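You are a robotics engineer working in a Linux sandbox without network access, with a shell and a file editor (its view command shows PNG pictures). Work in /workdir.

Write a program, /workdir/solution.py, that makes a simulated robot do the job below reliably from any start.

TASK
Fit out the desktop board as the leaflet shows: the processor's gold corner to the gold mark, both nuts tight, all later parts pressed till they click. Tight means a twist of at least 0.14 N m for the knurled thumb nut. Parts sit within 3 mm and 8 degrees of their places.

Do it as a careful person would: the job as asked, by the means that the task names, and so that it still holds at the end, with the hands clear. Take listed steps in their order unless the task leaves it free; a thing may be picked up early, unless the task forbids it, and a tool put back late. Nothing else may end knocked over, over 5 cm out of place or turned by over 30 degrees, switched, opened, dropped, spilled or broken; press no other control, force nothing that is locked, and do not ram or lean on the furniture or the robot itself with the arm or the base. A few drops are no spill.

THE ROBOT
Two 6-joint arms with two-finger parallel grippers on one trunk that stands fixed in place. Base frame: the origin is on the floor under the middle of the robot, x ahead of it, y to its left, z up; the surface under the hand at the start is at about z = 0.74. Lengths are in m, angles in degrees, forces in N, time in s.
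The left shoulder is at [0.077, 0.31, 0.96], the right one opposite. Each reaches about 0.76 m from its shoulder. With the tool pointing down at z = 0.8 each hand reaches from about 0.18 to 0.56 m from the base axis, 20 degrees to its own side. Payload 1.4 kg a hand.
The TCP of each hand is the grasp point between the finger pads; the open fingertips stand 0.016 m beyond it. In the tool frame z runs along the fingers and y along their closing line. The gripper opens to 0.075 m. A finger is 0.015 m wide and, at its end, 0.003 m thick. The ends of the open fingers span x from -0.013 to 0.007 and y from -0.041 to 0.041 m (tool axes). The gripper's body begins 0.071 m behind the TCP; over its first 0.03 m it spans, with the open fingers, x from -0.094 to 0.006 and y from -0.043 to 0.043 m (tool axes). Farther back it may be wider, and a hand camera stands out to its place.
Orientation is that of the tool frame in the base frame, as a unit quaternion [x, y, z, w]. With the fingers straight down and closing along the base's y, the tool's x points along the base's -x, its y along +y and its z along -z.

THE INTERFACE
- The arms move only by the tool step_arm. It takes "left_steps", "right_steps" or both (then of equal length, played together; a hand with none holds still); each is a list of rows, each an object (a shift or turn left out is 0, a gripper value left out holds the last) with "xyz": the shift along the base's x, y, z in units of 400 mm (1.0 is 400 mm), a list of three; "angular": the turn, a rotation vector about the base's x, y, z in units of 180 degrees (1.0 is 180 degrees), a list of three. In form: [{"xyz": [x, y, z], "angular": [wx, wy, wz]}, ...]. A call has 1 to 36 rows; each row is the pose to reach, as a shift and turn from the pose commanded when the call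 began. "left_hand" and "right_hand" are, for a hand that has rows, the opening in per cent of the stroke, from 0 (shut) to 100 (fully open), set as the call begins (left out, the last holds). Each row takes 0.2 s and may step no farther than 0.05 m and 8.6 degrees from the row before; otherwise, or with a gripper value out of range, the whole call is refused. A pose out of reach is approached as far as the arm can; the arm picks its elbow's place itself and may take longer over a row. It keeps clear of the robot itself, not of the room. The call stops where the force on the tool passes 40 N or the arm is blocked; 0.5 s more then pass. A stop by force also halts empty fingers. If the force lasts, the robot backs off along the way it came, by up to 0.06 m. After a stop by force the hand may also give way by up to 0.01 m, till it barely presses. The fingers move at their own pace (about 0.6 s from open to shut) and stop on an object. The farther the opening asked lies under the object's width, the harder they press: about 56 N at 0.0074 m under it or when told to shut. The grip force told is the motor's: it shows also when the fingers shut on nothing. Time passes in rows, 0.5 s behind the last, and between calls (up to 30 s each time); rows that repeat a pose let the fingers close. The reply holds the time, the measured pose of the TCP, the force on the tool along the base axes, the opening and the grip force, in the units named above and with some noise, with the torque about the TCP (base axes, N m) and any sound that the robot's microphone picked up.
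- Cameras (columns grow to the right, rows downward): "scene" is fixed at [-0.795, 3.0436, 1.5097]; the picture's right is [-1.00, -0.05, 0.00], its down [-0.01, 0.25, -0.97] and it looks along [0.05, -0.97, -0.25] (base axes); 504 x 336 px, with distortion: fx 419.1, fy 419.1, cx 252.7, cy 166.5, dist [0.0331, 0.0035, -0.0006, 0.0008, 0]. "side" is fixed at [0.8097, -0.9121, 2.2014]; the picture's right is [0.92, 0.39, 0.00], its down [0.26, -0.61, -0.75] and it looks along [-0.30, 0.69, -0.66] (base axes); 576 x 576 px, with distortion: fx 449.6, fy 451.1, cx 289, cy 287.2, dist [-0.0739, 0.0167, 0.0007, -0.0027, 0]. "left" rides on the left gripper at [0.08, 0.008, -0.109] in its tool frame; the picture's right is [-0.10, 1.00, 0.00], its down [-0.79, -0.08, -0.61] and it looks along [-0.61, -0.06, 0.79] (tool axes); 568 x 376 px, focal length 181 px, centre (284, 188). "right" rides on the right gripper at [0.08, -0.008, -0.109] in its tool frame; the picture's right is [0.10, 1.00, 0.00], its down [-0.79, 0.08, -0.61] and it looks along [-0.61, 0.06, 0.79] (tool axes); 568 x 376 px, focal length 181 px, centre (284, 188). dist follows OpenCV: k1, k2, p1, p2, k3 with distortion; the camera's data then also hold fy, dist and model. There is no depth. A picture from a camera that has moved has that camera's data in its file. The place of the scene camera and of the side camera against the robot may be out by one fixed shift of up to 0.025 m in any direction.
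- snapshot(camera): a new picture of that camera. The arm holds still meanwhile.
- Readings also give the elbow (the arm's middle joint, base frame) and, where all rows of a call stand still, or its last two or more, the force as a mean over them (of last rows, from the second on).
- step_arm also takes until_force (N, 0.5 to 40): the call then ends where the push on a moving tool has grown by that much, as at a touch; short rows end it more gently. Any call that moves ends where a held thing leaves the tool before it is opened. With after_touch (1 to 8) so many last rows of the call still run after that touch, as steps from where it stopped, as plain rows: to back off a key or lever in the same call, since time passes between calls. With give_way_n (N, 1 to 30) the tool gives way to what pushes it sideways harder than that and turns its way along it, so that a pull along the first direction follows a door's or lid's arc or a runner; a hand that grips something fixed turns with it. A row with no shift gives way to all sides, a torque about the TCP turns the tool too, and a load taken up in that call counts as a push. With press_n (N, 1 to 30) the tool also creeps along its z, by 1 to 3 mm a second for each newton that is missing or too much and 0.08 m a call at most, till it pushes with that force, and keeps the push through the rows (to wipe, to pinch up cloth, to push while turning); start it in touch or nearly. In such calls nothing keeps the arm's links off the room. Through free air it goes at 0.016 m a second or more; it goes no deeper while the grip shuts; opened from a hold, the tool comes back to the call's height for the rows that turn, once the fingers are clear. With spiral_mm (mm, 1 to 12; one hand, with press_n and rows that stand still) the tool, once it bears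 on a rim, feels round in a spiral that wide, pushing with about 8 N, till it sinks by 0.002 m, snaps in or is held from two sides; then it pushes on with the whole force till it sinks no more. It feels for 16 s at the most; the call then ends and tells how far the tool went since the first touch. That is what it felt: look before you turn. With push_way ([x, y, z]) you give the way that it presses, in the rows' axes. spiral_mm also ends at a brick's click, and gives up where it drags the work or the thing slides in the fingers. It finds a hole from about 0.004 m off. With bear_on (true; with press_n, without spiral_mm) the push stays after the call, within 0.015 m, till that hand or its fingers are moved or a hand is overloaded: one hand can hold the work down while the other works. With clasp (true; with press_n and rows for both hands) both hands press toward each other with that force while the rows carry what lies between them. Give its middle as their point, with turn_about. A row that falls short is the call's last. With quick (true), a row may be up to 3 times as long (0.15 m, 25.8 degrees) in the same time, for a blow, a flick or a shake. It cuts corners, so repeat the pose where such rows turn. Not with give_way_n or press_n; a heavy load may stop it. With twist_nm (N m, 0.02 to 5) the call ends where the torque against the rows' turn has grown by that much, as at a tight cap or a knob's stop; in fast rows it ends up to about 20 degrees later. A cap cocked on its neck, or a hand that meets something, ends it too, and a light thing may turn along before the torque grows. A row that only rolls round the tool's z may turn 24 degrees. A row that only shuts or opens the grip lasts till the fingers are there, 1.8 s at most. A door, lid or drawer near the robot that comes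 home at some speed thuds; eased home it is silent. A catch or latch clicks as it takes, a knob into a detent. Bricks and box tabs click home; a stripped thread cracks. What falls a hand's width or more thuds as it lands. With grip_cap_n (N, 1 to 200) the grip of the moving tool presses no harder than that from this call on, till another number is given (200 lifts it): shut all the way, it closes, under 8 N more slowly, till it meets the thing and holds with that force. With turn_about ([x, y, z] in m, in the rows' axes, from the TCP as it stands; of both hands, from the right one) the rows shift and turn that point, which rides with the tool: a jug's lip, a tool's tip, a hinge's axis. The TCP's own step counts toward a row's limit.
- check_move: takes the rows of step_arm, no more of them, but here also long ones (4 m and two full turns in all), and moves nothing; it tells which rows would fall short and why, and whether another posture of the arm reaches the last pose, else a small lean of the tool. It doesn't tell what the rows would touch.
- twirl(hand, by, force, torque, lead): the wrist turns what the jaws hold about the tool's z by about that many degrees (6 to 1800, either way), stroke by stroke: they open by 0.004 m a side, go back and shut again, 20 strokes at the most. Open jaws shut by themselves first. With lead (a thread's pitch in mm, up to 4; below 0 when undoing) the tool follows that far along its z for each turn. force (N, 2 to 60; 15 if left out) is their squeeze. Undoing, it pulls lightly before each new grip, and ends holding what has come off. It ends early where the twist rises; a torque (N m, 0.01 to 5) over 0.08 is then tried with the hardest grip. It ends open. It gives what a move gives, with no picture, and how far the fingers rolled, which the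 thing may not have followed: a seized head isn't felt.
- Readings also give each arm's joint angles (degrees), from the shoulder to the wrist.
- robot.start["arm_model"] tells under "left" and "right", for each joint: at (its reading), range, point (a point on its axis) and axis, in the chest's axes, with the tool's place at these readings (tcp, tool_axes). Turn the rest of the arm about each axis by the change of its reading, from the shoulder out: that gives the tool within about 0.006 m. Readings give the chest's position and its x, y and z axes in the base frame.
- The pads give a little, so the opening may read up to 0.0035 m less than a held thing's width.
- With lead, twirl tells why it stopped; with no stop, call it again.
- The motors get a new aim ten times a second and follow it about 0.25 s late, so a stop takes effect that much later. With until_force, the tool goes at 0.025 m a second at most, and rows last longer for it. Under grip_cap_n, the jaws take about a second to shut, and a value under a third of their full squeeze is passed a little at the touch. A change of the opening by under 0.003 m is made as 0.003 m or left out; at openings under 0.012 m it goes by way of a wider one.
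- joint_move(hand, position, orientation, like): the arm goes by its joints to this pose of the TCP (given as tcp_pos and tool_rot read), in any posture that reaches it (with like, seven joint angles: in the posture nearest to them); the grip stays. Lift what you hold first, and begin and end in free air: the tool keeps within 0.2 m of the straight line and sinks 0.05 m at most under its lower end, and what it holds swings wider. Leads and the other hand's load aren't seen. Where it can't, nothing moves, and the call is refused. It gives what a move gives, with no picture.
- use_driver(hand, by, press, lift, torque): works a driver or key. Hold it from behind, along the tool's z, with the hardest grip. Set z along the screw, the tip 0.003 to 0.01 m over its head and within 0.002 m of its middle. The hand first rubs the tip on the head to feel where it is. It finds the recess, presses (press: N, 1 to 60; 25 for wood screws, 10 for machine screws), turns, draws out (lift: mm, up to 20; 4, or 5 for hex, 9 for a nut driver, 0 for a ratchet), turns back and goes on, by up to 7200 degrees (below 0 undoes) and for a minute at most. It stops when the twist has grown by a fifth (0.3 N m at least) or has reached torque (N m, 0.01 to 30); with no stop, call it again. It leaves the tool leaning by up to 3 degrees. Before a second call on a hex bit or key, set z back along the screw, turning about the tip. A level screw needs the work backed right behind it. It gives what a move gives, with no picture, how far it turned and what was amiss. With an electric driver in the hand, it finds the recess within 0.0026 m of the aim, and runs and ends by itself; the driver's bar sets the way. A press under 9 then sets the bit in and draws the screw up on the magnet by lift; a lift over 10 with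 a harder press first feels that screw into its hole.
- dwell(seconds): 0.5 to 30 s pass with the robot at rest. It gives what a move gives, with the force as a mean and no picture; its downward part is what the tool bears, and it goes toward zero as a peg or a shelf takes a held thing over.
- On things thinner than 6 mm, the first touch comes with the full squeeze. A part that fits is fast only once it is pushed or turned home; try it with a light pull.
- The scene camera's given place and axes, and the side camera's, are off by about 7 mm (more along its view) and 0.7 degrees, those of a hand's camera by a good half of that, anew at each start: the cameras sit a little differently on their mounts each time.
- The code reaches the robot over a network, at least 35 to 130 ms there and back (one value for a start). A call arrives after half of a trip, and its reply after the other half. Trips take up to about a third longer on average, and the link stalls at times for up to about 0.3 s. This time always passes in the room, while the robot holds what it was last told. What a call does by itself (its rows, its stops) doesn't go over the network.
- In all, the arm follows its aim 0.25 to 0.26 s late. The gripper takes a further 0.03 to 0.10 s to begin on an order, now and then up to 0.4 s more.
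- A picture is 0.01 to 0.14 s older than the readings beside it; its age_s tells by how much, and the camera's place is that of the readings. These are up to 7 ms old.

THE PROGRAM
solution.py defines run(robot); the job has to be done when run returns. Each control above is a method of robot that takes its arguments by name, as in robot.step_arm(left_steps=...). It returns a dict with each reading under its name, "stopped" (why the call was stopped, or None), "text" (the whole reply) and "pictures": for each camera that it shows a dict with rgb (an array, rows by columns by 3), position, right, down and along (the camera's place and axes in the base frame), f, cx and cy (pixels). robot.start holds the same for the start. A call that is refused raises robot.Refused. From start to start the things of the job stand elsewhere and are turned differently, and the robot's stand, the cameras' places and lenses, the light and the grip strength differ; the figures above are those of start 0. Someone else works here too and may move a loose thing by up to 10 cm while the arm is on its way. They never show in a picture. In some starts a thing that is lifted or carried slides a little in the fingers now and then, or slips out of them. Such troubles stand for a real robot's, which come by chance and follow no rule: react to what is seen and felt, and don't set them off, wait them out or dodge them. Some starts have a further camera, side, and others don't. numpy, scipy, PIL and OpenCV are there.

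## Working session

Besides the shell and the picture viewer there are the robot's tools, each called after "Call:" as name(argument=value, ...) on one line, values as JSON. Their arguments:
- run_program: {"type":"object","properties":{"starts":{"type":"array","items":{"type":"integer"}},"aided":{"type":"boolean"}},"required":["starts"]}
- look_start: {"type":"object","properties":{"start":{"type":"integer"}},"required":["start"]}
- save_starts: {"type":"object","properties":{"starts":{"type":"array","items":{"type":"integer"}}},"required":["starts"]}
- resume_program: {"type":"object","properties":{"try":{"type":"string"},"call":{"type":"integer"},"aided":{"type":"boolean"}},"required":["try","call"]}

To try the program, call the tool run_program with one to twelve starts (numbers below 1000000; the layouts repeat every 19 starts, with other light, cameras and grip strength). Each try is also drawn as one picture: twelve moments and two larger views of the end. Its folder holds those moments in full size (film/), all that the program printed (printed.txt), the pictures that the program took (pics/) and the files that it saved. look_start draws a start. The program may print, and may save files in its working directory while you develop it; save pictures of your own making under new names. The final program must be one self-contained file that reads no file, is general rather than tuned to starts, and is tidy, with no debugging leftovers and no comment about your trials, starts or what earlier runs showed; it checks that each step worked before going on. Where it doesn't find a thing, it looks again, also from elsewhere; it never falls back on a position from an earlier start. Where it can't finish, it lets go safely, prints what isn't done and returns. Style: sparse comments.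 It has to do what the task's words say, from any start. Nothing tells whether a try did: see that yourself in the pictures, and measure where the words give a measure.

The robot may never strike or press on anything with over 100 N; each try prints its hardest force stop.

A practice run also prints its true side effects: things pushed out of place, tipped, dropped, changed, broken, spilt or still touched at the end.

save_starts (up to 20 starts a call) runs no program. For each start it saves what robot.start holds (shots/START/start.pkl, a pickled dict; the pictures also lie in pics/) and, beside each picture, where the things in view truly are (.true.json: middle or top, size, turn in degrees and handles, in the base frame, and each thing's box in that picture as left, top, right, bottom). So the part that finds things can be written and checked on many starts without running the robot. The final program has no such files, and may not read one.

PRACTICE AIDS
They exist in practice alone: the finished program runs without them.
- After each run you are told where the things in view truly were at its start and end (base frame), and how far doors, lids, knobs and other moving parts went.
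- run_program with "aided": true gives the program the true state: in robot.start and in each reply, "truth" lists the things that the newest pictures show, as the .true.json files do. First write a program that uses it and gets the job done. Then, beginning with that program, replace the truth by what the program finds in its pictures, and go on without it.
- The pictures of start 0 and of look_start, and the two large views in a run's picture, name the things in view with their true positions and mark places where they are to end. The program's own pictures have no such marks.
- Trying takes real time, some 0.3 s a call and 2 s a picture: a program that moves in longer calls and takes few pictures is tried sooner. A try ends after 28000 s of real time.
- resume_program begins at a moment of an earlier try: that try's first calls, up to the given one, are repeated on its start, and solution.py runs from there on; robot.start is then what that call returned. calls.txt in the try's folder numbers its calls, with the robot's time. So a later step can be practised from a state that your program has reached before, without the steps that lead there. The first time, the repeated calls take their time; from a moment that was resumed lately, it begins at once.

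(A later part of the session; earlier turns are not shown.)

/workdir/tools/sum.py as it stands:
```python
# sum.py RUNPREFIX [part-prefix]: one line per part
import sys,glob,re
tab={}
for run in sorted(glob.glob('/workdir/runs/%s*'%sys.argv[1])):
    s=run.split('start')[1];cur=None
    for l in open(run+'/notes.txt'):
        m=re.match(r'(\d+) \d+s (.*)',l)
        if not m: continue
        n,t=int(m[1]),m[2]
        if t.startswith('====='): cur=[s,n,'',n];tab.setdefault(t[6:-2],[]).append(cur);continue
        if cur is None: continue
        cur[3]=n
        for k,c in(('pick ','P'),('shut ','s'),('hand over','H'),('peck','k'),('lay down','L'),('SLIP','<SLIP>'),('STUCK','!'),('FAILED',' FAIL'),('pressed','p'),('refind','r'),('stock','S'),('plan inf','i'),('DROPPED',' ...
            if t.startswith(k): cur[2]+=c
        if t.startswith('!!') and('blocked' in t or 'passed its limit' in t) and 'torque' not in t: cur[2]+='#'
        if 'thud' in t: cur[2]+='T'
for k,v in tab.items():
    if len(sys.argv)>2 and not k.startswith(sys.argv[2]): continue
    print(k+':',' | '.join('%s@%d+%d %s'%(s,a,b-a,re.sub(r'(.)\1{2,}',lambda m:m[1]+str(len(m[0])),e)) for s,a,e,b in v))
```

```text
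truly, at the end (base frame, m): desktop processor middle [0.328, -0.268, 0.756], turned -91.0 degrees; socket frame middle [0.334, -0.395, 0.757], turned -91.0 degrees; finned cooler middle [0.517, -0.298, 0.757], turned -89.0 degrees; knurled thumb nut middle [0.361, -0.086, 0.752], turned 55.0 degrees; knurled thumb nut middle [0.429, -0.184, 0.752], turned -23.0 degrees; cooler fan middle [0.607, -0.365, 0.747], turned 58.0 degrees; red memory stick middle [0.47, 0.081, 0.773], turned -90.0 degrees; red memory stick middle [0.47, 0.061, 0.773], turned -90.0 degrees; stick drive middle [0.408, -0.284, 0.755], turned -91.0 degrees; drive heat sink middle [0.41, -0.394, 0.758], turned -91.0 degrees; long heat sink middle [0.634, -0.234, 0.747], turned 174.0 degrees; long heat sink middle [0.291, 0.264, 0.747], turned -82.0 degrees; square heat sink middle [0.5, 0.352, 0.752], turned -14.0 degrees; clock cell middle [0.545, 0.179, 0.755], turned -90.0 degrees; twin fan video card middle [0.612, -0.069, 0.791], turned -90.0 degrees; fast network card middle [0.559, -0.108, 0.783], turned -90.0 degrees
Trouble with the start button: the start button was not found
memo:28 memo:41 secu:59 buzz:56 STAR:330 wire:37 netw:131 vide:76

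start 158: the program ran to its end; ended at 1739 s after 872 calls; force stops 0; side effects: none; picture: runs/051_start158/film.png
truly, at the start (base frame, m): desktop processor middle [0.345, -0.293, 0.756], turned -90.0 degrees; socket frame middle [0.352, -0.42, 0.757], turned -90.0 degrees; finned cooler middle [0.325, -0.126, 0.757], turned 84.0 degrees; knurled thumb nut middle [0.575, -0.282, 0.752], turned 156.0 degrees; knurled thumb nut middle [0.651, -0.232, 0.752], turned -140.0 degrees; cooler fan middle [0.518, -0.364, 0.747], turned 105.0 degrees; red memory stick middle [0.388, 0.291, 0.763], turned -90.0 degrees; red memory stick middle [0.388, 0.245, 0.763], turned -90.0 degrees; stick drive middle [0.425, -0.309, 0.755], turned -90.0 degrees; drive heat sink middle [0.428, -0.419, 0.758], turned -90.0 degrees; long heat sink middle [0.641, -0.305, 0.747], turned -134.0 degrees; long heat sink middle [0.289, 0.153, 0.75], turned 24.0 degrees; square heat sink middle [0.661, 0.24, 0.747], turned 16.0 degrees; clock cell middle [0.542, 0.129, 0.755], turned -90.0 degrees; twin fan video card middle [0.601, 0.211, 0.781], turned -90.0 degrees; fast network card middle [0.417, 0.15, 0.75], turned 174.0 degrees
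truly, at the end (base frame, m): desktop processor middle [0.345, -0.293, 0.756], turned -90.0 degrees; socket frame middle [0.352, -0.42, 0.757], turned -90.0 degrees; finned cooler middle [0.325, -0.126, 0.757], turned 84.0 degrees; knurled thumb nut middle [0.575, -0.282, 0.752], turned 156.0 degrees; knurled thumb nut middle [0.651, -0.232, 0.752], turned -140.0 degrees; cooler fan middle [0.509, -0.286, 0.748], turned -90.0 degrees; red memory stick middle [0.47, 0.031, 0.773], turned -90.0 degrees; red memory stick middle [0.47, 0.011, 0.773], turned -90.0 degrees; stick drive middle [0.526, -0.095, 0.758], turned -90.0 degrees; drive heat sink middle [0.526, -0.095, 0.766], turned -90.0 degrees; long heat sink middle [0.403, -0.123, 0.768], turned -90.0 degrees; long heat sink middle [0.403, -0.057, 0.768], turned 90.0 degrees; square heat sink middle [0.574, -0.037, 0.763], turned 0.0 degrees; clock cell middle [0.53, -0.024, 0.766], turned 91.0 degrees; twin fan video card middle [0.6, 0.211, 0.781], turned -90.0 degrees; fast network card middle [0.417, 0.15, 0.75], turned 174.0 degrees
Trouble with the fan: the fan does not go into its place
FAN:330 squa:73 long:87 long:39 cloc:143 stic:43 driv:37 memo:32 memo:33

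start 159: the program crashed; ended at 1635 s after 727 calls; force stops 3, the hardest at 46 N; side effects: none; picture: runs/051_start159/film.png
truly, at the start (base frame, m): desktop processor middle [0.346, -0.358, 0.756], turned -92.0 degrees; socket frame middle [0.349, -0.485, 0.757], turned -92.0 degrees; finned cooler middle [0.516, -0.372, 0.757], turned -85.0 degrees; knurled thumb nut middle [0.292, -0.268, 0.752], turned 49.0 degrees; knurled thumb nut middle [0.558, -0.483, 0.752], turned -72.0 degrees; cooler fan middle [0.721, -0.412, 0.747], turned 39.0 degrees; red memory stick middle [0.383, 0.248, 0.763], turned -88.0 degrees; red memory stick middle [0.385, 0.202, 0.763], turned -88.0 degrees; stick drive middle [0.426, -0.377, 0.755], turned -92.0 degrees; drive heat sink middle [0.424, -0.487, 0.758], turned -92.0 degrees; long heat sink middle [0.591, -0.363, 0.747], turned 108.0 degrees; long heat sink middle [0.33, -0.019, 0.747], turned 40.0 degrees; square heat sink middle [0.518, 0.276, 0.752], turned 29.0 degrees; twin fan video card middle [0.598, 0.175, 0.781], turned -88.0 degrees; fast network card middle [0.448, 0.165, 0.75], turned 8.0 degrees; wireless module middle [0.32, -0.132, 0.744], turned 144.0 degrees
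truly, at the end (base frame, m): desktop processor middle [0.346, -0.358, 0.756], turned -92.0 degrees; socket frame middle [0.349, -0.485, 0.757], turned -92.0 degrees; finned cooler middle [0.516, -0.372, 0.757], turned -85.0 degrees; knurled thumb nut middle [0.292, -0.268, 0.752], turned 49.0 degrees; knurled thumb nut middle [0.558, -0.483, 0.752], turned -72.0 degrees; cooler fan middle [0.721, -0.412, 0.747], turned 39.0 degrees; red memory stick middle [0.47, -0.019, 0.773], turned -90.0 degrees; red memory stick middle [0.47, -0.039, 0.773], turned -90.0 degrees; stick drive middle [0.426, -0.377, 0.755], turned -92.0 degrees; drive heat sink middle [0.424, -0.487, 0.758], turned -92.0 degrees; long heat sink middle [0.591, -0.363, 0.747], turned 108.0 degrees; long heat sink middle [0.33, -0.019, 0.747], turned 40.0 degrees; square heat sink middle [0.517, 0.274, 0.752], turned 28.0 degrees; twin fan video card middle [0.613, -0.168, 0.791], turned -90.0 degrees; fast network card middle [0.559, -0.207, 0.783], turned -90.0 degrees; wireless module middle [0.57, -0.139, 0.772], turned 89.0 degrees
memo:74 memo:29 secu:61 buzz:216 star:47 wire:41 netw:59 vide:52
Traceback (most recent call last):
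  File "solution.py", line 3611, in run
    guard(job,lambda:(job.survey(),save(job,'after_survey'),whole(job,names,skip=('thumb nut',),budget=330,minutes=58),more()))
    ~~~~~^^^^^^^^^^^^^^^^^^^^^^^^^^^^^^^^^^^^^^^^^^^^^^^^^^^^^^^^^^^^^^^^^^^^^^^^^^^^^^^^^^^^^^^^^^^^^^^^^^^^^^^^^^^^^^^^^^^^^^
  File "solution.py", line 3545, in guard
    try: f()
         ~^^
  File "solution.py", line 3611, in <lambda>
    guard(job,lambda:(job.survey(),save(job,'after_survey'),whole(job,names,skip=('thumb nut',),budget=330,minutes=58),more()))
                                                                                                                       ~~~~^^
  File "solution.py", line 3610, in more
    if time.time()<BEGAN+52*60: job.hands['left'].clicks-=1;LIMIT[:]=[NOW[0]+100,BEGAN+62*60];job.mend()
                                                                                              ~~~~~~~~^^
  File "solution.py", line 3414, in mend
    self.press_home(part)
    ~~~~~~~~~~~~~~~^^^^^^
  File "solution.py", line 3178, in press_home
    self.look(hand)
    ~~~~~~~~~^^^^^^
  File "solution.py", line 2402, in look
    view = hand.look()
  File "solution.py", line 2292, in look
    view, other = self.picture(), self.other
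                  ~~~~~~~~~~~~^^
  File "solution.py", line 911, in picture
    shot = self.robot.snapshot(camera=self.side)['pictures'][self.side]
           ~~~~~~~~~~~~~~~~~~~^^^^^^^^^^^^^^^^^^
  File "solution.py", line 3462, in call
    if LIMIT and (s.n > LIMIT[0] or time.time() > LIMIT[1]): LIMIT.clear(); s.n -= 1; raise Budget()
                                                                                      ^^^^^^^^^^^^^^
sol.Budget

start 161: the program ran to its end; ended at 2087 s after 906 calls; force stops 0; side effects: none; picture: runs/051_start161/film.png
truly, at the start (base frame, m): desktop processor middle [0.345, -0.293, 0.756], turned -90.0 degrees; socket frame middle [0.352, -0.42, 0.757], turned -90.0 degrees; finned cooler middle [0.556, -0.312, 0.757], turned -99.0 degrees; knurled thumb nut middle [0.647, -0.42, 0.752], turned -10.0 degrees; knurled thumb nut middle [0.31, -0.12, 0.752], turned -12.0 degrees; cooler fan middle [0.787, -0.34, 0.747], turned 28.0 degrees; red memory stick middle [0.406, 0.288, 0.763], turned -89.0 degrees; red memory stick middle [0.406, 0.242, 0.763], turned -89.0 degrees; stick drive middle [0.425, -0.309, 0.755], turned -90.0 degrees; drive heat sink middle [0.428, -0.419, 0.758], turned -90.0 degrees; long heat sink middle [0.683, -0.311, 0.747], turned 108.0 degrees; long heat sink middle [0.631, 0.1, 0.751], turned 41.0 degrees; square heat sink middle [0.559, 0.171, 0.752], turned -172.0 degrees; twin fan video card middle [0.619, 0.21, 0.781], turned -89.0 degrees; fast network card middle [0.429, 0.11, 0.749], turned 124.0 degrees; wireless module middle [0.357, -0.021, 0.744], turned 34.0 degrees
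truly, at the end (base frame, m): desktop processor middle [0.345, -0.293, 0.756], turned -90.0 degrees; socket frame middle [0.352, -0.42, 0.757], turned -90.0 degrees; finned cooler middle [0.556, -0.312, 0.757], turned -99.0 degrees; knurled thumb nut middle [0.647, -0.42, 0.752], turned -10.0 degrees; cooler fan middle [0.787, -0.34, 0.747], turned 28.0 degrees; red memory stick middle [0.47, 0.031, 0.773], turned -90.0 degrees; red memory stick middle [0.47, 0.011, 0.773], turned -90.0 degrees; stick drive middle [0.526, -0.083, 0.762], turned -90.0 degrees; drive heat sink middle [0.335, -0.193, 0.745], turned 90.0 degrees; long heat sink middle [0.403, -0.123, 0.768], turned 91.0 degrees; long heat sink middle [0.403, -0.057, 0.768], turned 90.0 degrees; square heat sink middle [0.574, -0.037, 0.763], turned -180.0 degrees; clock cell middle [0.53, -0.025, 0.765], turned -90.0 degrees; twin fan video card middle [0.613, -0.118, 0.791], turned -90.0 degrees; fast network card middle [0.43, 0.109, 0.749], turned 123.0 degrees; wireless module middle [0.357, -0.021, 0.744], turned 34.0 degrees
Trouble with the stick drive: the stick drive was not found
Trouble with the stick drive: the stick drive was not found
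squa:32 long:52 long:60 cloc:37 STIC:205 DRIV:330 memo:27 memo:29 vide:79

start 162: the program crashed; ended at 1858 s after 809 calls; force stops 3, the hardest at 47 N; side effects: desktop memory0 is still touched; picture: runs/051_start162/film.png
truly, at the start (base frame, m): desktop processor middle [0.326, -0.299, 0.756], turned -85.0 degrees; socket frame middle [0.343, -0.425, 0.757], turned -85.0 degrees; finned cooler middle [0.52, -0.364, 0.757], turned -90.0 degrees; knurled thumb nut middle [0.298, -0.117, 0.752], turned 42.0 degrees; knurled thumb nut middle [0.786, -0.314, 0.752], turned -78.0 degrees; cooler fan middle [0.619, -0.386, 0.747], turned 134.0 degrees; red memory stick middle [0.388, 0.291, 0.763], turned -90.0 degrees; red memory stick middle [0.388, 0.245, 0.763], turned -90.0 degrees; stick drive middle [0.407, -0.308, 0.755], turned -85.0 degrees; drive heat sink middle [0.419, -0.418, 0.758], turned -85.0 degrees; long heat sink middle [0.561, -0.483, 0.747], turned 77.0 degrees; long heat sink middle [0.349, -0.073, 0.747], turned -71.0 degrees; square heat sink middle [0.686, 0.27, 0.747], turned 61.0 degrees; twin fan video card middle [0.601, 0.211, 0.781], turned -90.0 degrees; fast network card middle [0.625, 0.092, 0.745], turned -152.0 degrees; wireless module middle [0.317, -0.005, 0.744], turned 101.0 degrees
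truly, at the end (base frame, m): desktop processor middle [0.326, -0.299, 0.756], turned -85.0 degrees; socket frame middle [0.343, -0.425, 0.757], turned -85.0 degrees; finned cooler middle [0.498, -0.377, 0.757], turned -132.0 degrees; knurled thumb nut middle [0.298, -0.117, 0.752], turned 42.0 degrees; knurled thumb nut middle [0.786, -0.314, 0.752], turned -78.0 degrees; cooler fan middle [0.622, -0.388, 0.748], turned 140.0 degrees; red memory stick middle [0.47, 0.031, 0.773], turned -90.0 degrees; red memory stick middle [0.47, 0.011, 0.773], turned -90.0 degrees; stick drive middle [0.407, -0.308, 0.755], turned -85.0 degrees; drive heat sink middle [0.419, -0.418, 0.758], turned -85.0 degrees; long heat sink middle [0.561, -0.483, 0.747], turned 77.0 degrees; long heat sink middle [0.349, -0.073, 0.747], turned -71.0 degrees; square heat sink middle [0.686, 0.27, 0.747], turned 61.0 degrees; clock cell middle [0.546, 0.128, 0.755], turned -90.0 degrees; twin fan video card middle [0.612, -0.119, 0.791], turned -90.0 degrees; fast network card middle [0.559, -0.158, 0.783], turned -90.0 degrees
Trouble with the network card: the network card cannot be made out in the fingers
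memo:45 memo:64 secu:54 buzz:56 star:44 wire:40 netw:276 vide:77
Traceback (most recent call last):
  File "solution.py", line 3611, in run
    guard(job,lambda:(job.survey(),save(job,'after_survey'),whole(job,names,skip=('thumb nut',),budget=330,minutes=58),more()))
    ~~~~~^^^^^^^^^^^^^^^^^^^^^^^^^^^^^^^^^^^^^^^^^^^^^^^^^^^^^^^^^^^^^^^^^^^^^^^^^^^^^^^^^^^^^^^^^^^^^^^^^^^^^^^^^^^^^^^^^^^^^^
  File "solution.py", line 3545, in guard
    try: f()
         ~^^
  File "solution.py", line 3611, in <lambda>
    guard(job,lambda:(job.survey(),save(job,'after_survey'),whole(job,names,skip=('thumb nut',),budget=330,minutes=58),more()))
                                                                                                                       ~~~~^^
  File "solution.py", line 3610, in more
    if time.time()<BEGAN+52*60: job.hands['left'].clicks-=1;LIMIT[:]=[NOW[0]+100,BEGAN+62*60];job.mend()
                                                                                              ~~~~~~~~^^
  File "solution.py", line 3414, in mend
    self.press_home(part)
    ~~~~~~~~~~~~~~~^^^^^^
  File "solution.py", line 3187, in press_home
    hand.press((15, 23, 30, 36, 41), point, home, clicks)
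    ~~~~~~~~~~^^^^^^^^^^^^^^^^^^^^^^^^^^^^^^^^^^^^^^^^^^^
  File "solution.py", line 2264, in press
    reply = self.play(self.ramp(self.aim, hard, 2.8) + [hard] * 2 + self.ramp(hard, light, 2.8), rest=1, quick=True)
  File "solution.py", line 2105, in play
    reply = super().play(path, opening, **options)
  File "solution.py", line 895, in play
    self.other.stay()
    ~~~~~~~~~~~~~~~^^
  File "solution.py", line 905, in stay
    self.take(self.robot.joint_move(hand=self.side, position=position, orientation=orientation, like=like))
              ~~~~~~~~~~~~~~~~~~~~~^^^^^^^^^^^^^^^^^^^^^^^^^^^^^^^^^^^^^^^^^^^^^^^^^^^^^^^^^^^^^^^^^^^^^^^
  File "solution.py", line 3462, in call
    if LIMIT and (s.n > LIMIT[0] or time.time() > LIMIT[1]): LIMIT.clear(); s.n -= 1; raise Budget()
                                                                                      ^^^^^^^^^^^^^^
sol.Budget

start 163: the program crashed; ended at 1482 s after 637 calls; force stops 3, the hardest at 40 N; side effects: desktop memory1 is still touched; picture: runs/051_start163/film.png
truly, at the start (base frame, m): desktop processor middle [0.445, -0.26, 0.756], turned -95.0 degrees; socket frame middle [0.442, -0.387, 0.757], turned -95.0 degrees; finned cooler middle [0.63, -0.323, 0.757], turned -79.0 degrees; knurled thumb nut middle [0.704, -0.344, 0.752], turned 133.0 degrees; knurled thumb nut middle [0.421, 0.001, 0.752], turned -137.0 degrees; cooler fan middle [0.787, -0.341, 0.747], turned 80.0 degrees; red memory stick middle [0.488, 0.341, 0.763], turned -90.0 degrees; red memory stick middle [0.488, 0.295, 0.763], turned -90.0 degrees; stick drive middle [0.524, -0.283, 0.755], turned -95.0 degrees; drive heat sink middle [0.517, -0.393, 0.758], turned -95.0 degrees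; long heat sink middle [0.618, -0.446, 0.747], turned -163.0 degrees; long heat sink middle [0.381, 0.265, 0.747], turned -114.0 degrees; square heat sink middle [0.428, 0.09, 0.747], turned -81.0 degrees; twin fan video card middle [0.701, 0.261, 0.781], turned -90.0 degrees; fast network card middle [0.532, 0.15, 0.748], turned 141.0 degrees; wireless module middle [0.602, 0.126, 0.749], turned 77.0 degrees
truly, at the end (base frame, m): desktop processor middle [0.445, -0.26, 0.756], turned -95.0 degrees; socket frame middle [0.442, -0.387, 0.757], turned -95.0 degrees; finned cooler middle [0.63, -0.323, 0.757], turned -79.0 degrees; knurled thumb nut middle [0.704, -0.344, 0.752], turned 133.0 degrees; knurled thumb nut middle [0.436, -0.066, 0.752], turned -131.0 degrees; cooler fan middle [0.787, -0.341, 0.747], turned 80.0 degrees; red memory stick middle [0.57, 0.081, 0.773], turned -90.0 degrees; red memory stick middle [0.57, 0.061, 0.773], turned -90.0 degrees; stick drive middle [0.524, -0.283, 0.755], turned -95.0 degrees; drive heat sink middle [0.517, -0.393, 0.758], turned -95.0 degrees; long heat sink middle [0.618, -0.446, 0.747], turned -163.0 degrees; long heat sink middle [0.381, 0.265, 0.747], turned -114.0 degrees; square heat sink middle [0.428, 0.09, 0.747], turned -81.0 degrees; clock cell middle [0.642, 0.179, 0.755], turned -90.0 degrees; twin fan video card middle [0.656, 0.262, 0.757], turned -91.0 degrees; fast network card middle [0.659, -0.108, 0.783], turned -90.0 degrees
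: the video card lies out of reach
Trouble with the video card: the video card lies out of reach
memo:48 memo:45 SECU:108 buzz:59 star:43 wire:63 netw:88 VIDE:7
Traceback (most recent call last):
  File "solution.py", line 3611, in run
    guard(job,lambda:(job.survey(),save(job,'after_survey'),whole(job,names,skip=('thumb nut',),budget=330,minutes=58),more()))
    ~~~~~^^^^^^^^^^^^^^^^^^^^^^^^^^^^^^^^^^^^^^^^^^^^^^^^^^^^^^^^^^^^^^^^^^^^^^^^^^^^^^^^^^^^^^^^^^^^^^^^^^^^^^^^^^^^^^^^^^^^^^
  File "solution.py", line 3545, in guard
    try: f()
         ~^^
  File "solution.py", line 3611, in <lambda>
    guard(job,lambda:(job.survey(),save(job,'after_survey'),whole(job,names,skip=('thumb nut',),budget=330,minutes=58),more()))
                                                                                                                       ~~~~^^
  File "solution.py", line 3610, in more
    if time.time()<BEGAN+52*60: job.hands['left'].clicks-=1;LIMIT[:]=[NOW[0]+100,BEGAN+62*60];job.mend()
                                                                                              ~~~~~~~~^^
  File "solution.py", line 3414, in mend
    self.press_home(part)
    ~~~~~~~~~~~~~~~^^^^^^
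  File "solution.py", line 3188, in press_home
    hand.relax(point)
    ~~~~~~~~~~^^^^^^^
  File "solution.py", line 2271, in relax
    self.drive(np.linspace(self.aim, self.bearing(3, point, self.q), 4)[1:])
    ~~~~~~~~~~^^^^^^^^^^^^^^^^^^^^^^^^^^^^^^^^^^^^^^^^^^^^^^^^^^^^^^^^^^^^^^
  File "solution.py", line 3592, in _my_drive
    return _drive(self,aims,**o)
  File "solution.py", line 2120, in drive
    reply, other = self.follow(aims, **options), self.other
                   ~~~~~~~~~~~^^^^^^^^^^^^^^^^^
  File "solution.py", line 2116, in follow
    return self.play(path[1:], **options)
           ~~~~~~~~~^^^^^^^^^^^^^^^^^^^^^
  File "solution.py", line 2105, in play
    reply = super().play(path, opening, **options)
  File "solution.py", line 889, in play
    reply = self.robot.step_arm(**call, **options)
  File "solution.py", line 3462, in call
    if LIMIT and (s.n > LIMIT[0] or time.time() > LIMIT[1]): LIMIT.clear(); s.n -= 1; raise Budget()
                                                                                      ^^^^^^^^^^^^^^
sol.Budget

start 167: the program ran to its end; ended at 2419 s after 869 calls; force stops 0; side effects: desktop wireless on the floor; picture: runs/051_start167/film.png
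truly, at the start (base frame, m): desktop processor middle [0.397, -0.342, 0.756], turned -91.0 degrees; socket frame middle [0.402, -0.469, 0.757], turned -91.0 degrees; finned cooler middle [0.604, -0.304, 0.757], turned -79.0 degrees; knurled thumb nut middle [0.68, -0.327, 0.752], turned 172.0 degrees; knurled thumb nut middle [0.704, -0.079, 0.752], turned 113.0 degrees; cooler fan middle [0.613, -0.428, 0.747], turned -174.0 degrees; red memory stick middle [0.438, 0.291, 0.763], turned -90.0 degrees; red memory stick middle [0.438, 0.245, 0.763], turned -90.0 degrees; stick drive middle [0.477, -0.359, 0.755], turned -91.0 degrees; drive heat sink middle [0.478, -0.469, 0.758], turned -91.0 degrees; long heat sink middle [0.39, -0.113, 0.747], turned -79.0 degrees; long heat sink middle [0.783, 0.232, 0.747], turned -34.0 degrees; square heat sink middle [0.557, 0.282, 0.752], turned -20.0 degrees; twin fan video card middle [0.65, 0.212, 0.781], turned -90.0 degrees; fast network card middle [0.505, 0.118, 0.751], turned -142.0 degrees; wireless module middle [0.481, 0.336, 0.747], turned -16.0 degrees
truly, at the end (base frame, m): desktop processor middle [0.397, -0.342, 0.756], turned -91.0 degrees; socket frame middle [0.402, -0.469, 0.757], turned -91.0 degrees; finned cooler middle [0.575, -0.312, 0.757], turned -79.0 degrees; knurled thumb nut middle [0.68, -0.327, 0.752], turned 172.0 degrees; knurled thumb nut middle [0.704, -0.079, 0.752], turned 113.0 degrees; cooler fan middle [0.613, -0.428, 0.747], turned -174.0 degrees; red memory stick middle [0.52, 0.031, 0.773], turned -90.0 degrees; red memory stick middle [0.52, 0.011, 0.773], turned -90.0 degrees; stick drive middle [0.477, -0.359, 0.755], turned -91.0 degrees; drive heat sink middle [0.478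, -0.469, 0.758], turned -91.0 degrees; long heat sink middle [0.39, -0.113, 0.747], turned -79.0 degrees; long heat sink middle [0.783, 0.232, 0.747], turned -34.0 degrees; square heat sink middle [0.558, 0.282, 0.752], turned -20.0 degrees; clock cell middle [0.593, 0.129, 0.755], turned -90.0 degrees; twin fan video card middle [0.375, 0.016, 0.748], turned 93.0 degrees; fast network card middle [0.609, -0.158, 0.783], turned -89.0 degrees
Trouble with the security module: the security module lies out of reach
Trouble with the security module: there is no way to get the security module to its place
Trouble with the security module: there is no way to get the security module to its place
Trouble with the wireless module: the wireless module was not found
memo:37 memo:25 SECU:103 buzz:51 star:42 WIRE:330 netw:210

start 169: the program crashed; ended at 1547 s after 685 calls; force stops 1, the hardest at 40 N; side effects: desktop memory0 is still touched; desktop memory1 is still touched; picture: runs/051_start169/film.png
truly, at the start (base frame, m): desktop processor middle [0.401, -0.369, 0.756], turned -91.0 degrees; socket frame middle [0.407, -0.496, 0.757], turned -91.0 degrees; finned cooler middle [0.572, -0.387, 0.757], turned -87.0 degrees; knurled thumb nut middle [0.397, -0.05, 0.752], turned -81.0 degrees; knurled thumb nut middle [0.569, -0.288, 0.752], turned 13.0 degrees; cooler fan middle [0.733, -0.416, 0.747], turned 78.0 degrees; red memory stick middle [0.438, 0.231, 0.763], turned -87.0 degrees; red memory stick middle [0.44, 0.185, 0.763], turned -87.0 degrees; stick drive middle [0.481, -0.386, 0.755], turned -91.0 degrees; drive heat sink middle [0.483, -0.496, 0.758], turned -91.0 degrees; long heat sink middle [0.675, -0.529, 0.747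], turned -91.0 degrees; long heat sink middle [0.702, -0.055, 0.749], turned -89.0 degrees; square heat sink middle [0.557, 0.041, 0.752], turned 90.0 degrees; twin fan video card middle [0.654, 0.161, 0.781], turned -87.0 degrees; fast network card middle [0.598, 0.17, 0.75], turned -92.0 degrees; wireless module middle [0.348, 0.117, 0.747], turned 87.0 degrees
truly, at the end (base frame, m): desktop processor middle [0.401, -0.369, 0.756], turned -91.0 degrees; socket frame middle [0.407, -0.496, 0.757], turned -91.0 degrees; finned cooler middle [0.572, -0.387, 0.757], turned -87.0 degrees; knurled thumb nut middle [0.397, -0.05, 0.752], turned -81.0 degrees; knurled thumb nut middle [0.569, -0.288, 0.752], turned 13.0 degrees; cooler fan middle [0.733, -0.416, 0.747], turned 78.0 degrees; red memory stick middle [0.52, -0.019, 0.773], turned -90.0 degrees; red memory stick middle [0.52, -0.039, 0.773], turned -90.0 degrees; stick drive middle [0.481, -0.386, 0.755], turned -91.0 degrees; drive heat sink middle [0.483, -0.496, 0.758], turned -91.0 degrees; long heat sink middle [0.453, -0.173, 0.768], turned -90.0 degrees; long heat sink middle [0.453, -0.107, 0.768], turned -90.0 degrees; square heat sink middle [0.568, 0.039, 0.752], turned 80.0 degrees; twin fan video card middle [0.662, -0.169, 0.791], turned -90.0 degrees; fast network card middle [0.609, -0.208, 0.783], turned -90.0 degrees; wireless module middle [0.62, -0.139, 0.772], turned -91.0 degrees
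long:63 long:56 memo:22 memo:35 secu:58 buzz:54 star:76 wire:44 netw:56 vide:74
Traceback (most recent call last):
  File "solution.py", line 3611, in run
    guard(job,lambda:(job.survey(),save(job,'after_survey'),whole(job,names,skip=('thumb nut',),budget=330,minutes=58),more()))
    ~~~~~^^^^^^^^^^^^^^^^^^^^^^^^^^^^^^^^^^^^^^^^^^^^^^^^^^^^^^^^^^^^^^^^^^^^^^^^^^^^^^^^^^^^^^^^^^^^^^^^^^^^^^^^^^^^^^^^^^^^^^
  File "solution.py", line 3545, in guard
    try: f()
         ~^^
  File "solution.py", line 3611, in <lambda>
    guard(job,lambda:(job.survey(),save(job,'after_survey'),whole(job,names,skip=('thumb nut',),budget=330,minutes=58),more()))
                                                                                                                       ~~~~^^
  File "solution.py", line 3610, in more
    if time.time()<BEGAN+52*60: job.hands['left'].clicks-=1;LIMIT[:]=[NOW[0]+100,BEGAN+62*60];job.mend()
                                                                                              ~~~~~~~~^^
  File "solution.py", line 3414, in mend
    self.press_home(part)
    ~~~~~~~~~~~~~~~^^^^^^
  File "solution.py", line 3187, in press_home
    hand.press((15, 23, 30, 36, 41), point, home, clicks)
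    ~~~~~~~~~~^^^^^^^^^^^^^^^^^^^^^^^^^^^^^^^^^^^^^^^^^^^
  File "solution.py", line 2264, in press
    reply = self.play(self.ramp(self.aim, hard, 2.8) + [hard] * 2 + self.ramp(hard, light, 2.8), rest=1, quick=True)
  File "solution.py", line 2105, in play
    reply = super().play(path, opening, **options)
  File "solution.py", line 889, in play
    reply = self.robot.step_arm(**call, **options)
  File "solution.py", line 3462, in call
    if LIMIT and (s.n > LIMIT[0] or time.time() > LIMIT[1]): LIMIT.clear(); s.n -= 1; raise Budget()
                                                                                      ^^^^^^^^^^^^^^
sol.Budget

start 170: the program ran to its end; ended at 2219 s after 796 calls; force stops 1, the hardest at 40 N; side effects: desktop cards tipped; desktop memory0 on the floor; desktop chip sink on the floor; desktop cell on the floor; desktop network on the floor; desktop cards on the floor; picture: runs/051_start170/film.png
truly, at the start (base frame, m): desktop processor middle [0.382, -0.316, 0.756], turned -89.0 degrees; socket frame middle [0.391, -0.443, 0.757], turned -89.0 degrees; finned cooler middle [0.765, -0.46, 0.757], turned 68.0 degrees; knurled thumb nut middle [0.547, -0.291, 0.752], turned 28.0 degrees; knurled thumb nut middle [0.651, -0.269, 0.752], turned -3.0 degrees; cooler fan middle [0.646, -0.466, 0.747], turned -157.0 degrees; red memory stick middle [0.438, 0.291, 0.763], turned -90.0 degrees; red memory stick middle [0.438, 0.245, 0.763], turned -90.0 degrees; stick drive middle [0.462, -0.33, 0.755], turned -89.0 degrees; drive heat sink middle [0.467, -0.44, 0.758], turned -89.0 degrees; long heat sink middle [0.623, -0.381, 0.747], turned 164.0 degrees; long heat sink middle [0.753, 0.217,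 0.747], turned 128.0 degrees; square heat sink middle [0.537, 0.283, 0.752], turned 177.0 degrees; twin fan video card middle [0.65, 0.212, 0.781], turned -90.0 degrees; fast network card middle [0.374, -0.089, 0.745], turned -113.0 degrees; wireless module middle [0.545, 0.105, 0.75], turned -30.0 degrees
truly, at the end (base frame, m): desktop processor middle [0.382, -0.316, 0.756], turned -89.0 degrees; socket frame middle [0.391, -0.443, 0.757], turned -89.0 degrees; finned cooler middle [0.765, -0.46, 0.757], turned 68.0 degrees; knurled thumb nut middle [0.547, -0.291, 0.752], turned 28.0 degrees; knurled thumb nut middle [0.651, -0.269, 0.752], turned -3.0 degrees; cooler fan middle [0.646, -0.466, 0.747], turned -157.0 degrees; red memory stick middle [0.152, 0.245, 0.003], turned 10.0 degrees; red memory stick middle [0.135, 0.138, 0.049], turned 23.0 degrees; stick drive middle [0.462, -0.33, 0.755], turned -89.0 degrees; drive heat sink middle [0.467, -0.44, 0.758], turned -89.0 degrees; long heat sink middle [0.453, -0.057, 0.768], turned -90.0 degrees; long heat sink middle [0.453, -0.123, 0.768], turned 90.0 degrees; square heat sink middle [-0.047, 0.27, 0.008], turned -166.0 degrees; twin fan video card middle [0.581, -0.387, 0.748], turned 30.0 degrees; fast network card middle [0.429, -0.218, 0.008], turned -159.0 degrees; wireless module middle [0.535, 0.103, 0.744], turned -24.0 degrees
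Trouble with the clock cell: there is no way to get the clock cell to its place
Trouble with the memory stick: the memory stick was not found
long:58 long:193 CLOC:330 MEMO:168
```

```bash
cd /workdir; python3 tools/sum.py 051 2>&1 | cut -c1-400
```

```text
cooler: 152@46+32 Psk | 154@482+119 Ps#<SLIP>rPs<SLIP>r3P##PPsHsk
fan: 152@78+31 gPsk | 154@601+48 iDrPsk | 158@48+337 PrPsk24!LPsk FAILL
square heat sink: 152@109+43 Ps<SLIP>rPsk | 154@649+47 Psk# | 158@385+73 PsLPsk##n#p | 161@47+32 Psk
clock cell: 152@152+149 PsHsHsk#n#3p#3p# | 154@874+33 Pssk | 158@584+143 PsHsHsHsHHsk##nPs | 161@191+37 Ps | 170@298+330 iPsTL#TgriPsiPsr4S3PsHsHsHHsHsH!LTgr4S3rr FAIL
stick drive: 152@301+43 Pskp | 154@907+39 Pskp | 158@727+43 Pskp | 161@228+205 Ps<SLIP>r4S3rSSr!r4SSrSSr! FAIL
drive heat sink: 152@344+47 Psk# | 158@770+37 Ps | 161@433+338 Psk17 FAILL
memory stick: 152@391+29 Psk | 152@420+32 Psk | 153@47+29 Ps | 153@76+34 Psk | 156@45+28 Psk | 156@73+41 Psk | 158@807+32 Ps | 158@839+33 Psk | 159@48+74 Ps<SLIP>rPsHsHsk | 159@122+29 Psk | 161@771+27 Psk | 161@798+29 Psk | 162@53+45 Psk | 162@98+64 Psk#n | 163@76+48 Psk##n# | 163@124+45 Psk## | 167@71+37 Psk | 167@108+25 Psk | 169@166+22 Ps | 169@188+35 Psk | 170@628+168 dr4S3rrS4r!rr TIME
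security module: 152@452+96 PsHsHsk##nk## | 153@110+83 PsHsHsk##nk | 156@114+59 PsHsHsk | 159@151+61 PsHskk | 162@162+54 PsHsk# | 163@169+108 PiDri!iDrPsHsHs!LPs!L FAIL | 167@133+103 i!PsHsLiDriPsLPs!LPs!L FAIL | 169@223+58 PsHsk
buzzer: 152@548+160 PsLPsk#4p#3p#3p#4 | 153@193+330 PsT<SLIP>r4S4rS4rr!r4S3riPr4SSiPriPr3iPr4 FAIL | 156@173+56 PsLPsk | 159@212+216 PsLPsk##n#4p#4pPPsPsPsLPsk | 162@216+56 PsLPsk | 163@277+59 PsLPsk# | 167@236+51 PsLPsk | 169@281+54 Pskk
start button: 153@523+330 PsHsLDrPsHsHsk##k#<SLIP>r4SSrrS3rr!r4S3rrS4riPs# FAIL | 156@229+330 Ps<SLIP>r4S4rSSrr!r4S3rriDr4iDr3iDr3iD#r3 FAIL | 159@428+47 PsHsk# | 162@272+44 PsHsk | 163@336+43 PsHsk | 167@287+42 PsHsk | 169@335+76 iDriPsLPsHsk
processor: 154@54+236 Ps<SLIP>r4S3rrS4rr!r4SSrrS4rr! FAIL
socket frame: 154@290+192 Ps<SLIP>rPsk11!LPs<SLIP> FAIL
long heat sink: 154@696+42 PsHsk | 154@738+136 PsHsknknknknknp | 158@458+87 PsT<SLIP>rPskk | 158@545+39 PsHsk | 161@79+52 PsHsk | 161@131+60 PrPsHsk | 169@47+63 iDrPsHsHsk | 169@110+56 PsLPsk | 170@47+58 PsHsk | 170@105+193 PsHsLiDriDriDriDriDriDriDriDriDrPsHsk
wireless module: 156@559+37 PsHs | 159@475+41 PsHs | 162@316+40 PsHs | 163@379+63 Ps!LPsHs | 167@329+330 gr4SSrSSPsT<SLIP>r4S3rSSr!r4SSrSSr FAIL | 169@411+44 PsHs
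network card: 156@596+131 PsHsk3 | 159@516+59 PsHsk# | 162@356+276 Ps<SLIP>riPsLPsHsHs!LPPr4S3PsHsHsHsk | 163@442+88 Ps!L#PPsHsk#p | 167@659+210 r4S4rS4PsHsk#p | 169@455+56 PsHsk#p
video card: 156@727+76 PsHsk#p | 159@575+151 Pskp#3p#3p#3p#3p | 161@827+79 Ps<SLIP>rPsHsk#p | 162@632+177 PsHsk#p#3p#3p#4p#3 | 163@530+106 i!i!i! FAIL#4p#3p#3p#4 | 169@511+174 PsHsk##p#4p#4p#4p
```

```bash
cd /workdir; cat tools/ev.py; cat tools/tr.py; cat tools/shots.py; grep -h "DROP\|TWIST\|SLIP" runs/051*/notes.txt /dev/null | cut -c1-150; grep -c . runs/051*/notes.txt
```

```text
# ev.py RUN from to [keys] : compact events
import sys,glob,re
run=glob.glob('/workdir/runs/%s*'%sys.argv[1])[0];a,b=int(sys.argv[2]),int(sys.argv[3]);keys=tuple(sys.argv[4].split(',')) if len(sys.argv)>4 else ('examine','pick','again','shut','hand over','peck','no click','sits','pressed','STUCK','!!','SLIP','lay','in hand')
def c(t):
    t=re.sub(r' +',' ',t).replace('[ ','[').replace(' ]',']').replace('. ',' ').replace('.]',']').replace('mm','').replace('-0 ','0 ').replace('-0]','0]')
    t=re.sub(r'(?<![\d])0\.(\d)',r'.\1',t)
    return t
last=None;ih=[]
for l in open(run+'/notes.txt'):
    m=re.match(r'(\d+) \d+s (.*)',l)
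    if not m or not a<=int(m[1])<=b or not m[2].startswith(keys): continue
    t=c(m[2])
    if t==last: continue
    last=t
    if t.startswith('in hand'):
        if ih and not '!' in t: continue
        ih=[1];t='ih'+t[7:]
    elif not t.startswith(('peck','no click')): ih=[]
    if t.startswith('hand over'): t='HO '+t.split()[2]+' w,d,gap '+' '.join(t.split()[-3:])
    if t.startswith('examine'): t='ex '+t[t.index('('):].replace('at[','[')
    if t.startswith('again'): t=re.sub(r' \[[^]]*\]$','',t)
    print(m[1],t[:110])
# tr.py RUN a b name : truth history of things (changes only)
import sys
exec(open('tools/dev.py').read())
run,a,b,key=sys.argv[1],int(sys.argv[2]),int(sys.argv[3]),sys.argv[4]
S,L,R=logs(run,a,b);last=[];out=[]
for n,name,kw,r in L:
    if a<=n<=b and r.get('truth'):
        th=r['truth'];th=th['things'] if isinstance(th,dict) else th
        now=[np.r_[np.array(t['centre'])*1e3,t.get('tilt',0),t.get('turn',t.get('yaw',0))] for t in th if key in t['name']]
        for v in now:
            if not any(abs(v-w).max()<1.1 for w in last[-6:]): last.append(v);out.append('%d:%s'%(n,' '.join('%.0f'%x for x in v)))
            else: last.append([w for w in last if abs(v-w).max()<1.1][-1])
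print(' | '.join(out))
# usage: shots.py RUN cols zoom call[r|f]...   draws noted views with their fitted models
import sys
exec(open('/workdir/tools/base.py').read());exec(open('/workdir/src/z_dev.py').read())
run=glob.glob('runs/%s*'%sys.argv[1])[0];SH,LG,RU=logs(os.path.basename(run));K={k.name:k for s in leaflet() for k in s}
cols,k=int(sys.argv[2]),float(sys.argv[3]);ims=[];lab=[]
for a in sys.argv[4:]:
    raw=a.endswith('r');full=a.endswith('f');n=int(a.rstrip('rf'))
    for c,name,v,show in SH:
        if c==n:
            th=[(K[m[0]].model if m else BOARD,T) for m,T in show]
            if full or not th: fr=(0,0,568,376);z=1
            else:
                px=project(v['camera'],apply(th[0][1],th[0][0].middle));h=int(210/k);u,w=int(np.clip(px[0],h,568-h)),int(np.clip(px[1],h,376-h));fr=(u-h,w-h,u+h,w+h);z=int(k)
            ims.append(outline(v['pixels'] if v['pixels'].ndim==3 else cv2.imdecode(v['pixels'],1),[] if raw else th[:1],v['camera'],fr,z));lab.append('%d %s'%(c,name))
sheet(ims,cols,'v/a.png',1,lab)
122 330s DROP square heat sink at[333 -46 796] z[ 0. -0.  1.] y[ 1.   -0.04 -0.  ]
124 333s SLIP square heat sink at[334 -47 795] z[-0.  0.  1.] y[ 1.   -0.05  0.  ]
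172 442s TWIST 40
207 484s DROP buzzer at[407 -31 828] z[ 0.92  0.36 -0.13] y[ 0.38 -0.92  0.12]
209 487s SLIP buzzer at[408 -29 827] z[ 0.92  0.37 -0.12] y[ 0.38 -0.92  0.12]
646 1705s SLIP start button at[616  20 752] z[ 0.07 -0.01  1.  ] y[-0.01 -1.   -0.01]
65 200s DROP processor at[475 -28 831] z[-0.05 -0.06  1.  ] y[0.09 0.99 0.07]
67 203s SLIP processor at[476 -27 833] z[-0.05 -0.07  1.  ] y[0.09 0.99 0.07]
300 920s SLIP socket frame at[ 421 -373  774] z[-0.01  0.    1.  ] y[-0.05  1.   -0.  ]
481 1223s SLIP socket frame at[ 563 -264  763] z[-0.01  0.    1.  ] y[-1.    0.01 -0.01]
494 1252s SLIP cooler at[ 594 -178  751] z[-0.    0.16  0.99] y[ 0.17  0.97 -0.15]
508 1283s SLIP cooler at[490 -45 808] z[-0.01  0.01  1.  ] y[ 0.01  1.   -0.01]
243 572s DROP start button at[458  11 849] z[-0.32  0.35  0.88] y[0.91 0.38 0.18]
245 575s SLIP start button at[459  11 848] z[-0.32  0.35  0.88] y[0.91 0.38 0.18]
481 919s DROP long heat sink at[364   6 834] z[ 0.27 -0.24  0.93] y[-0.35 -0.93 -0.14]
483 924s SLIP long heat sink at[364   7 833] z[ 0.27 -0.24  0.93] y[-0.34 -0.93 -0.14]
598 1168s TWIST -35
59 164s DROP memory stick at[477   9 803] z[-0.  0.  1.] y[-0.02  1.   -0.  ]
61 167s SLIP memory stick at[478   9 805] z[-0.  0.  1.] y[-0.02  1.   -0.  ]
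238 588s DROP stick drive at[525 -89 802] z[-0.   -0.01  1.  ] y[-0.01  1.    0.01]
240 591s SLIP stick drive at[525 -90 799] z[ 0.   -0.01  1.  ] y[-0.01  1.    0.01]
839 1948s DROP video card at[580 170 789] z[-0.09 -0.11  0.99] y[-0.24  0.97  0.08]
843 1952s SLIP video card at[579 172 787] z[-0.08 -0.11  0.99] y[-0.24  0.97  0.09]
375 853s DROP network card at[ 586 -111  851] z[0.75 0.61 0.27] y[ 0.56 -0.8   0.22]
377 856s SLIP network card at[ 587 -112  856] z[0.74 0.61 0.28] y[ 0.56 -0.79  0.24]
444 1157s DROP wireless module at[437 -32 869] z[-0.31 -0.33  0.89] y[-0.89  0.42 -0.16]
446 1160s SLIP wireless module at[437 -31 869] z[-0.32 -0.33  0.89] y[-0.89  0.42 -0.16]
runs/051_start152/notes.txt:735
runs/051_start153/notes.txt:795
runs/051_start154/notes.txt:1067
runs/051_start156/notes.txt:779
runs/051_start158/notes.txt:1094
runs/051_start159/notes.txt:703
runs/051_start161/notes.txt:1071
runs/051_start162/notes.txt:831
runs/051_start163/notes.txt:619
runs/051_start167/notes.txt:726
runs/051_start169/notes.txt:686
runs/051_start170/notes.txt:686
```

```bash
cd /workdir; python3 tools/ev.py 051_start170 298 380 'examine,pick,again,shut,hand over,STUCK,!!,SLIP,lay,in hand,plan,next,pad,arrive,drag' | head -70; python3 tools/tr.py 051_start170 100 400 memory; python3 tools/tr.py 051_start170 100 400 video;python3 tools/tr.py 051_start170 100 400 cell
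```

```text
301 ex ((.79 .58 1)) [592 127 745] z[0 0 1] y[.01 1 0] E(-1 -2 0 t0/1)
301 plan inf False False
301 pick clock cell left at[590 131 768] z[.24 -.25 -.94] y[.92 -.24 .3] 10.5 26.5 16.2
304 again .43/.79/1.0 [-2.4 -1.4 -.1 0 .1 .2] E(-3 -4 0 t0/1)
305 arrive [.3 .5 .8]
306 shut 4.1 [10.5] 57
308 !! heard: thud
310 lay down at[387 -9 740] z[0 0 1] y[-.87 .5 0] at[386 2 765] z[-.01 -.08 1] y[-.84 .54 .04]
311 !! stopped in row 1 (left hand): the force on the tool passed its limit at 40 N (the readings are from after t
315 !! heard: thud, thud, thud, thud
317 ex ((.2 .31 1)) [385 3 740] z[0 0 1] y[-.87 .5 0] E(-707 119 748 t0/90)
317 ex () () ()
320 ex ((2.7 .13 1)) [387 1 740] z[0 0 1] y[-.86 .5 0] E?
320 ex () () ()
324 ex ((.62 .32 .17) (.62 .32 .17) (.62 .33 .17) (.62 .33 .17) (.62 .32 .17) (.62 .32 .17) (.62 .33 .17)) [514 11
324 plan inf False False
324 pick clock cell left at[514 104 763] z[.06 -.03 -1] y[.91 -.4 .07] 20.4 36.4 8.0
326 again .59/.41/1.0 [-.8 -3.4 .4 0 0 -.2] E?
327 arrive [.3 -2.5 2]
329 again .62/.40/1.0 [.3 -1.6 .2 0 0 -.2] E?
330 arrive [-.5 1.3 .3]
331 shut .00 [20.4] 44
336 ex ((.61 .34 1)) [517 110 750] z[0 -.93 -.37] y[-1 0 0] E?
336 plan inf False False
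336 pick clock cell left at[517 102 763] z[.06 -.03 -1] y[.91 -.4 .07] 20.4 36.4 8.0
338 again .56/.42/1.0 [.7 -1.9 .2 0 0 -.2] E?
339 arrive [0 -.3 1.7]
341 again .58/.46/1.0 [1.3 -2 .2 0 0 -.1] E?
342 arrive [.2 -1.4 2.1]
344 again .63/.42/1.0 [1.8 -1 .1 0 0 -.1] E?
345 arrive [-.7 .3 1.4]
346 shut .00 [20.4] 44
351 ex ((.60 .41 1)) [529 105 751] z[-.15 -.85 -.5] y[-.99 .11 .11] E?
353 ex ((.54 .36 1)) [524 106 753] z[-.06 -.9 -.43] y[-1 .04 .05] E?
357 ex ((.29 .45 .38) (.26 .40 .32) (.28 .49 .32) (.23 .44 .30)) [749 348 740] z[0 0 1] y[-.98 -.19 0] E?
359 ex () () ()
361 ex ((.36 .49 .35) (.33 .59 .35) (.22 .71 .35) (.24 .47 .31)) [869 87 739] z[-.01 0 1] y[-.86 -.51 0] E?
363 ex ((.35 .47 .35) (.33 .52 .36) (.39 .60 .35) (.22 .70 .36)) [868 91 739] z[0 .01 1] y[-.89 -.45 0] E?
373 ex () () ()
375 ex ((.29 .40 .68) (.39 .51 .60) (.21 .35 .68) (.38 .38 .55)) [594 346 740] z[0 -.01 1] y[-1 .09 0] E?
377 ex () () ()
380 ex ((.15 .49 .23) (.14 .54 .19) (.15 .29 .25)) [306 59 740] z[0 0 1] y[-1 -.03 0] E?
100:438 291 763 0 -90 | 100:438 245 763 0 -90 | 307:445 310 768 3 -98 | 307:438 265 768 3 -98 | 308:152 245 3 90 6 | 308:188 12 728 112 151 | 309:186 9 730 111 151 | 310:185 8 733 110 151 | 311:180 8 729 111 150 | 314:190 8 689 121 162 | 315:152 245 3 90 10 | 315:135 138 49 90 23
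100:650 212 781 0 -90 | 115:646 210 782 10 -90 | 116:646 214 804 24 -90 | 118:465 5 845 5 -105 | 122:471 5 844 6 -105 | 127:468 4 838 4 -105 | 131:581 -384 750 88 29 | 132:584 -384 749 90 29 | 134:582 -386 748 90 30
100:592 129 755 0 -90 | 116:594 129 755 1 -90 | 306:592 128 755 8 -93 | 307:575 128 769 12 -99 | 308:388 1 775 21 -44 | 309:386 2 775 20 -46 | 311:383 5 769 11 -49 | 314:370 5 790 28 -50 | 315:1092 -116 2 90 -142
```

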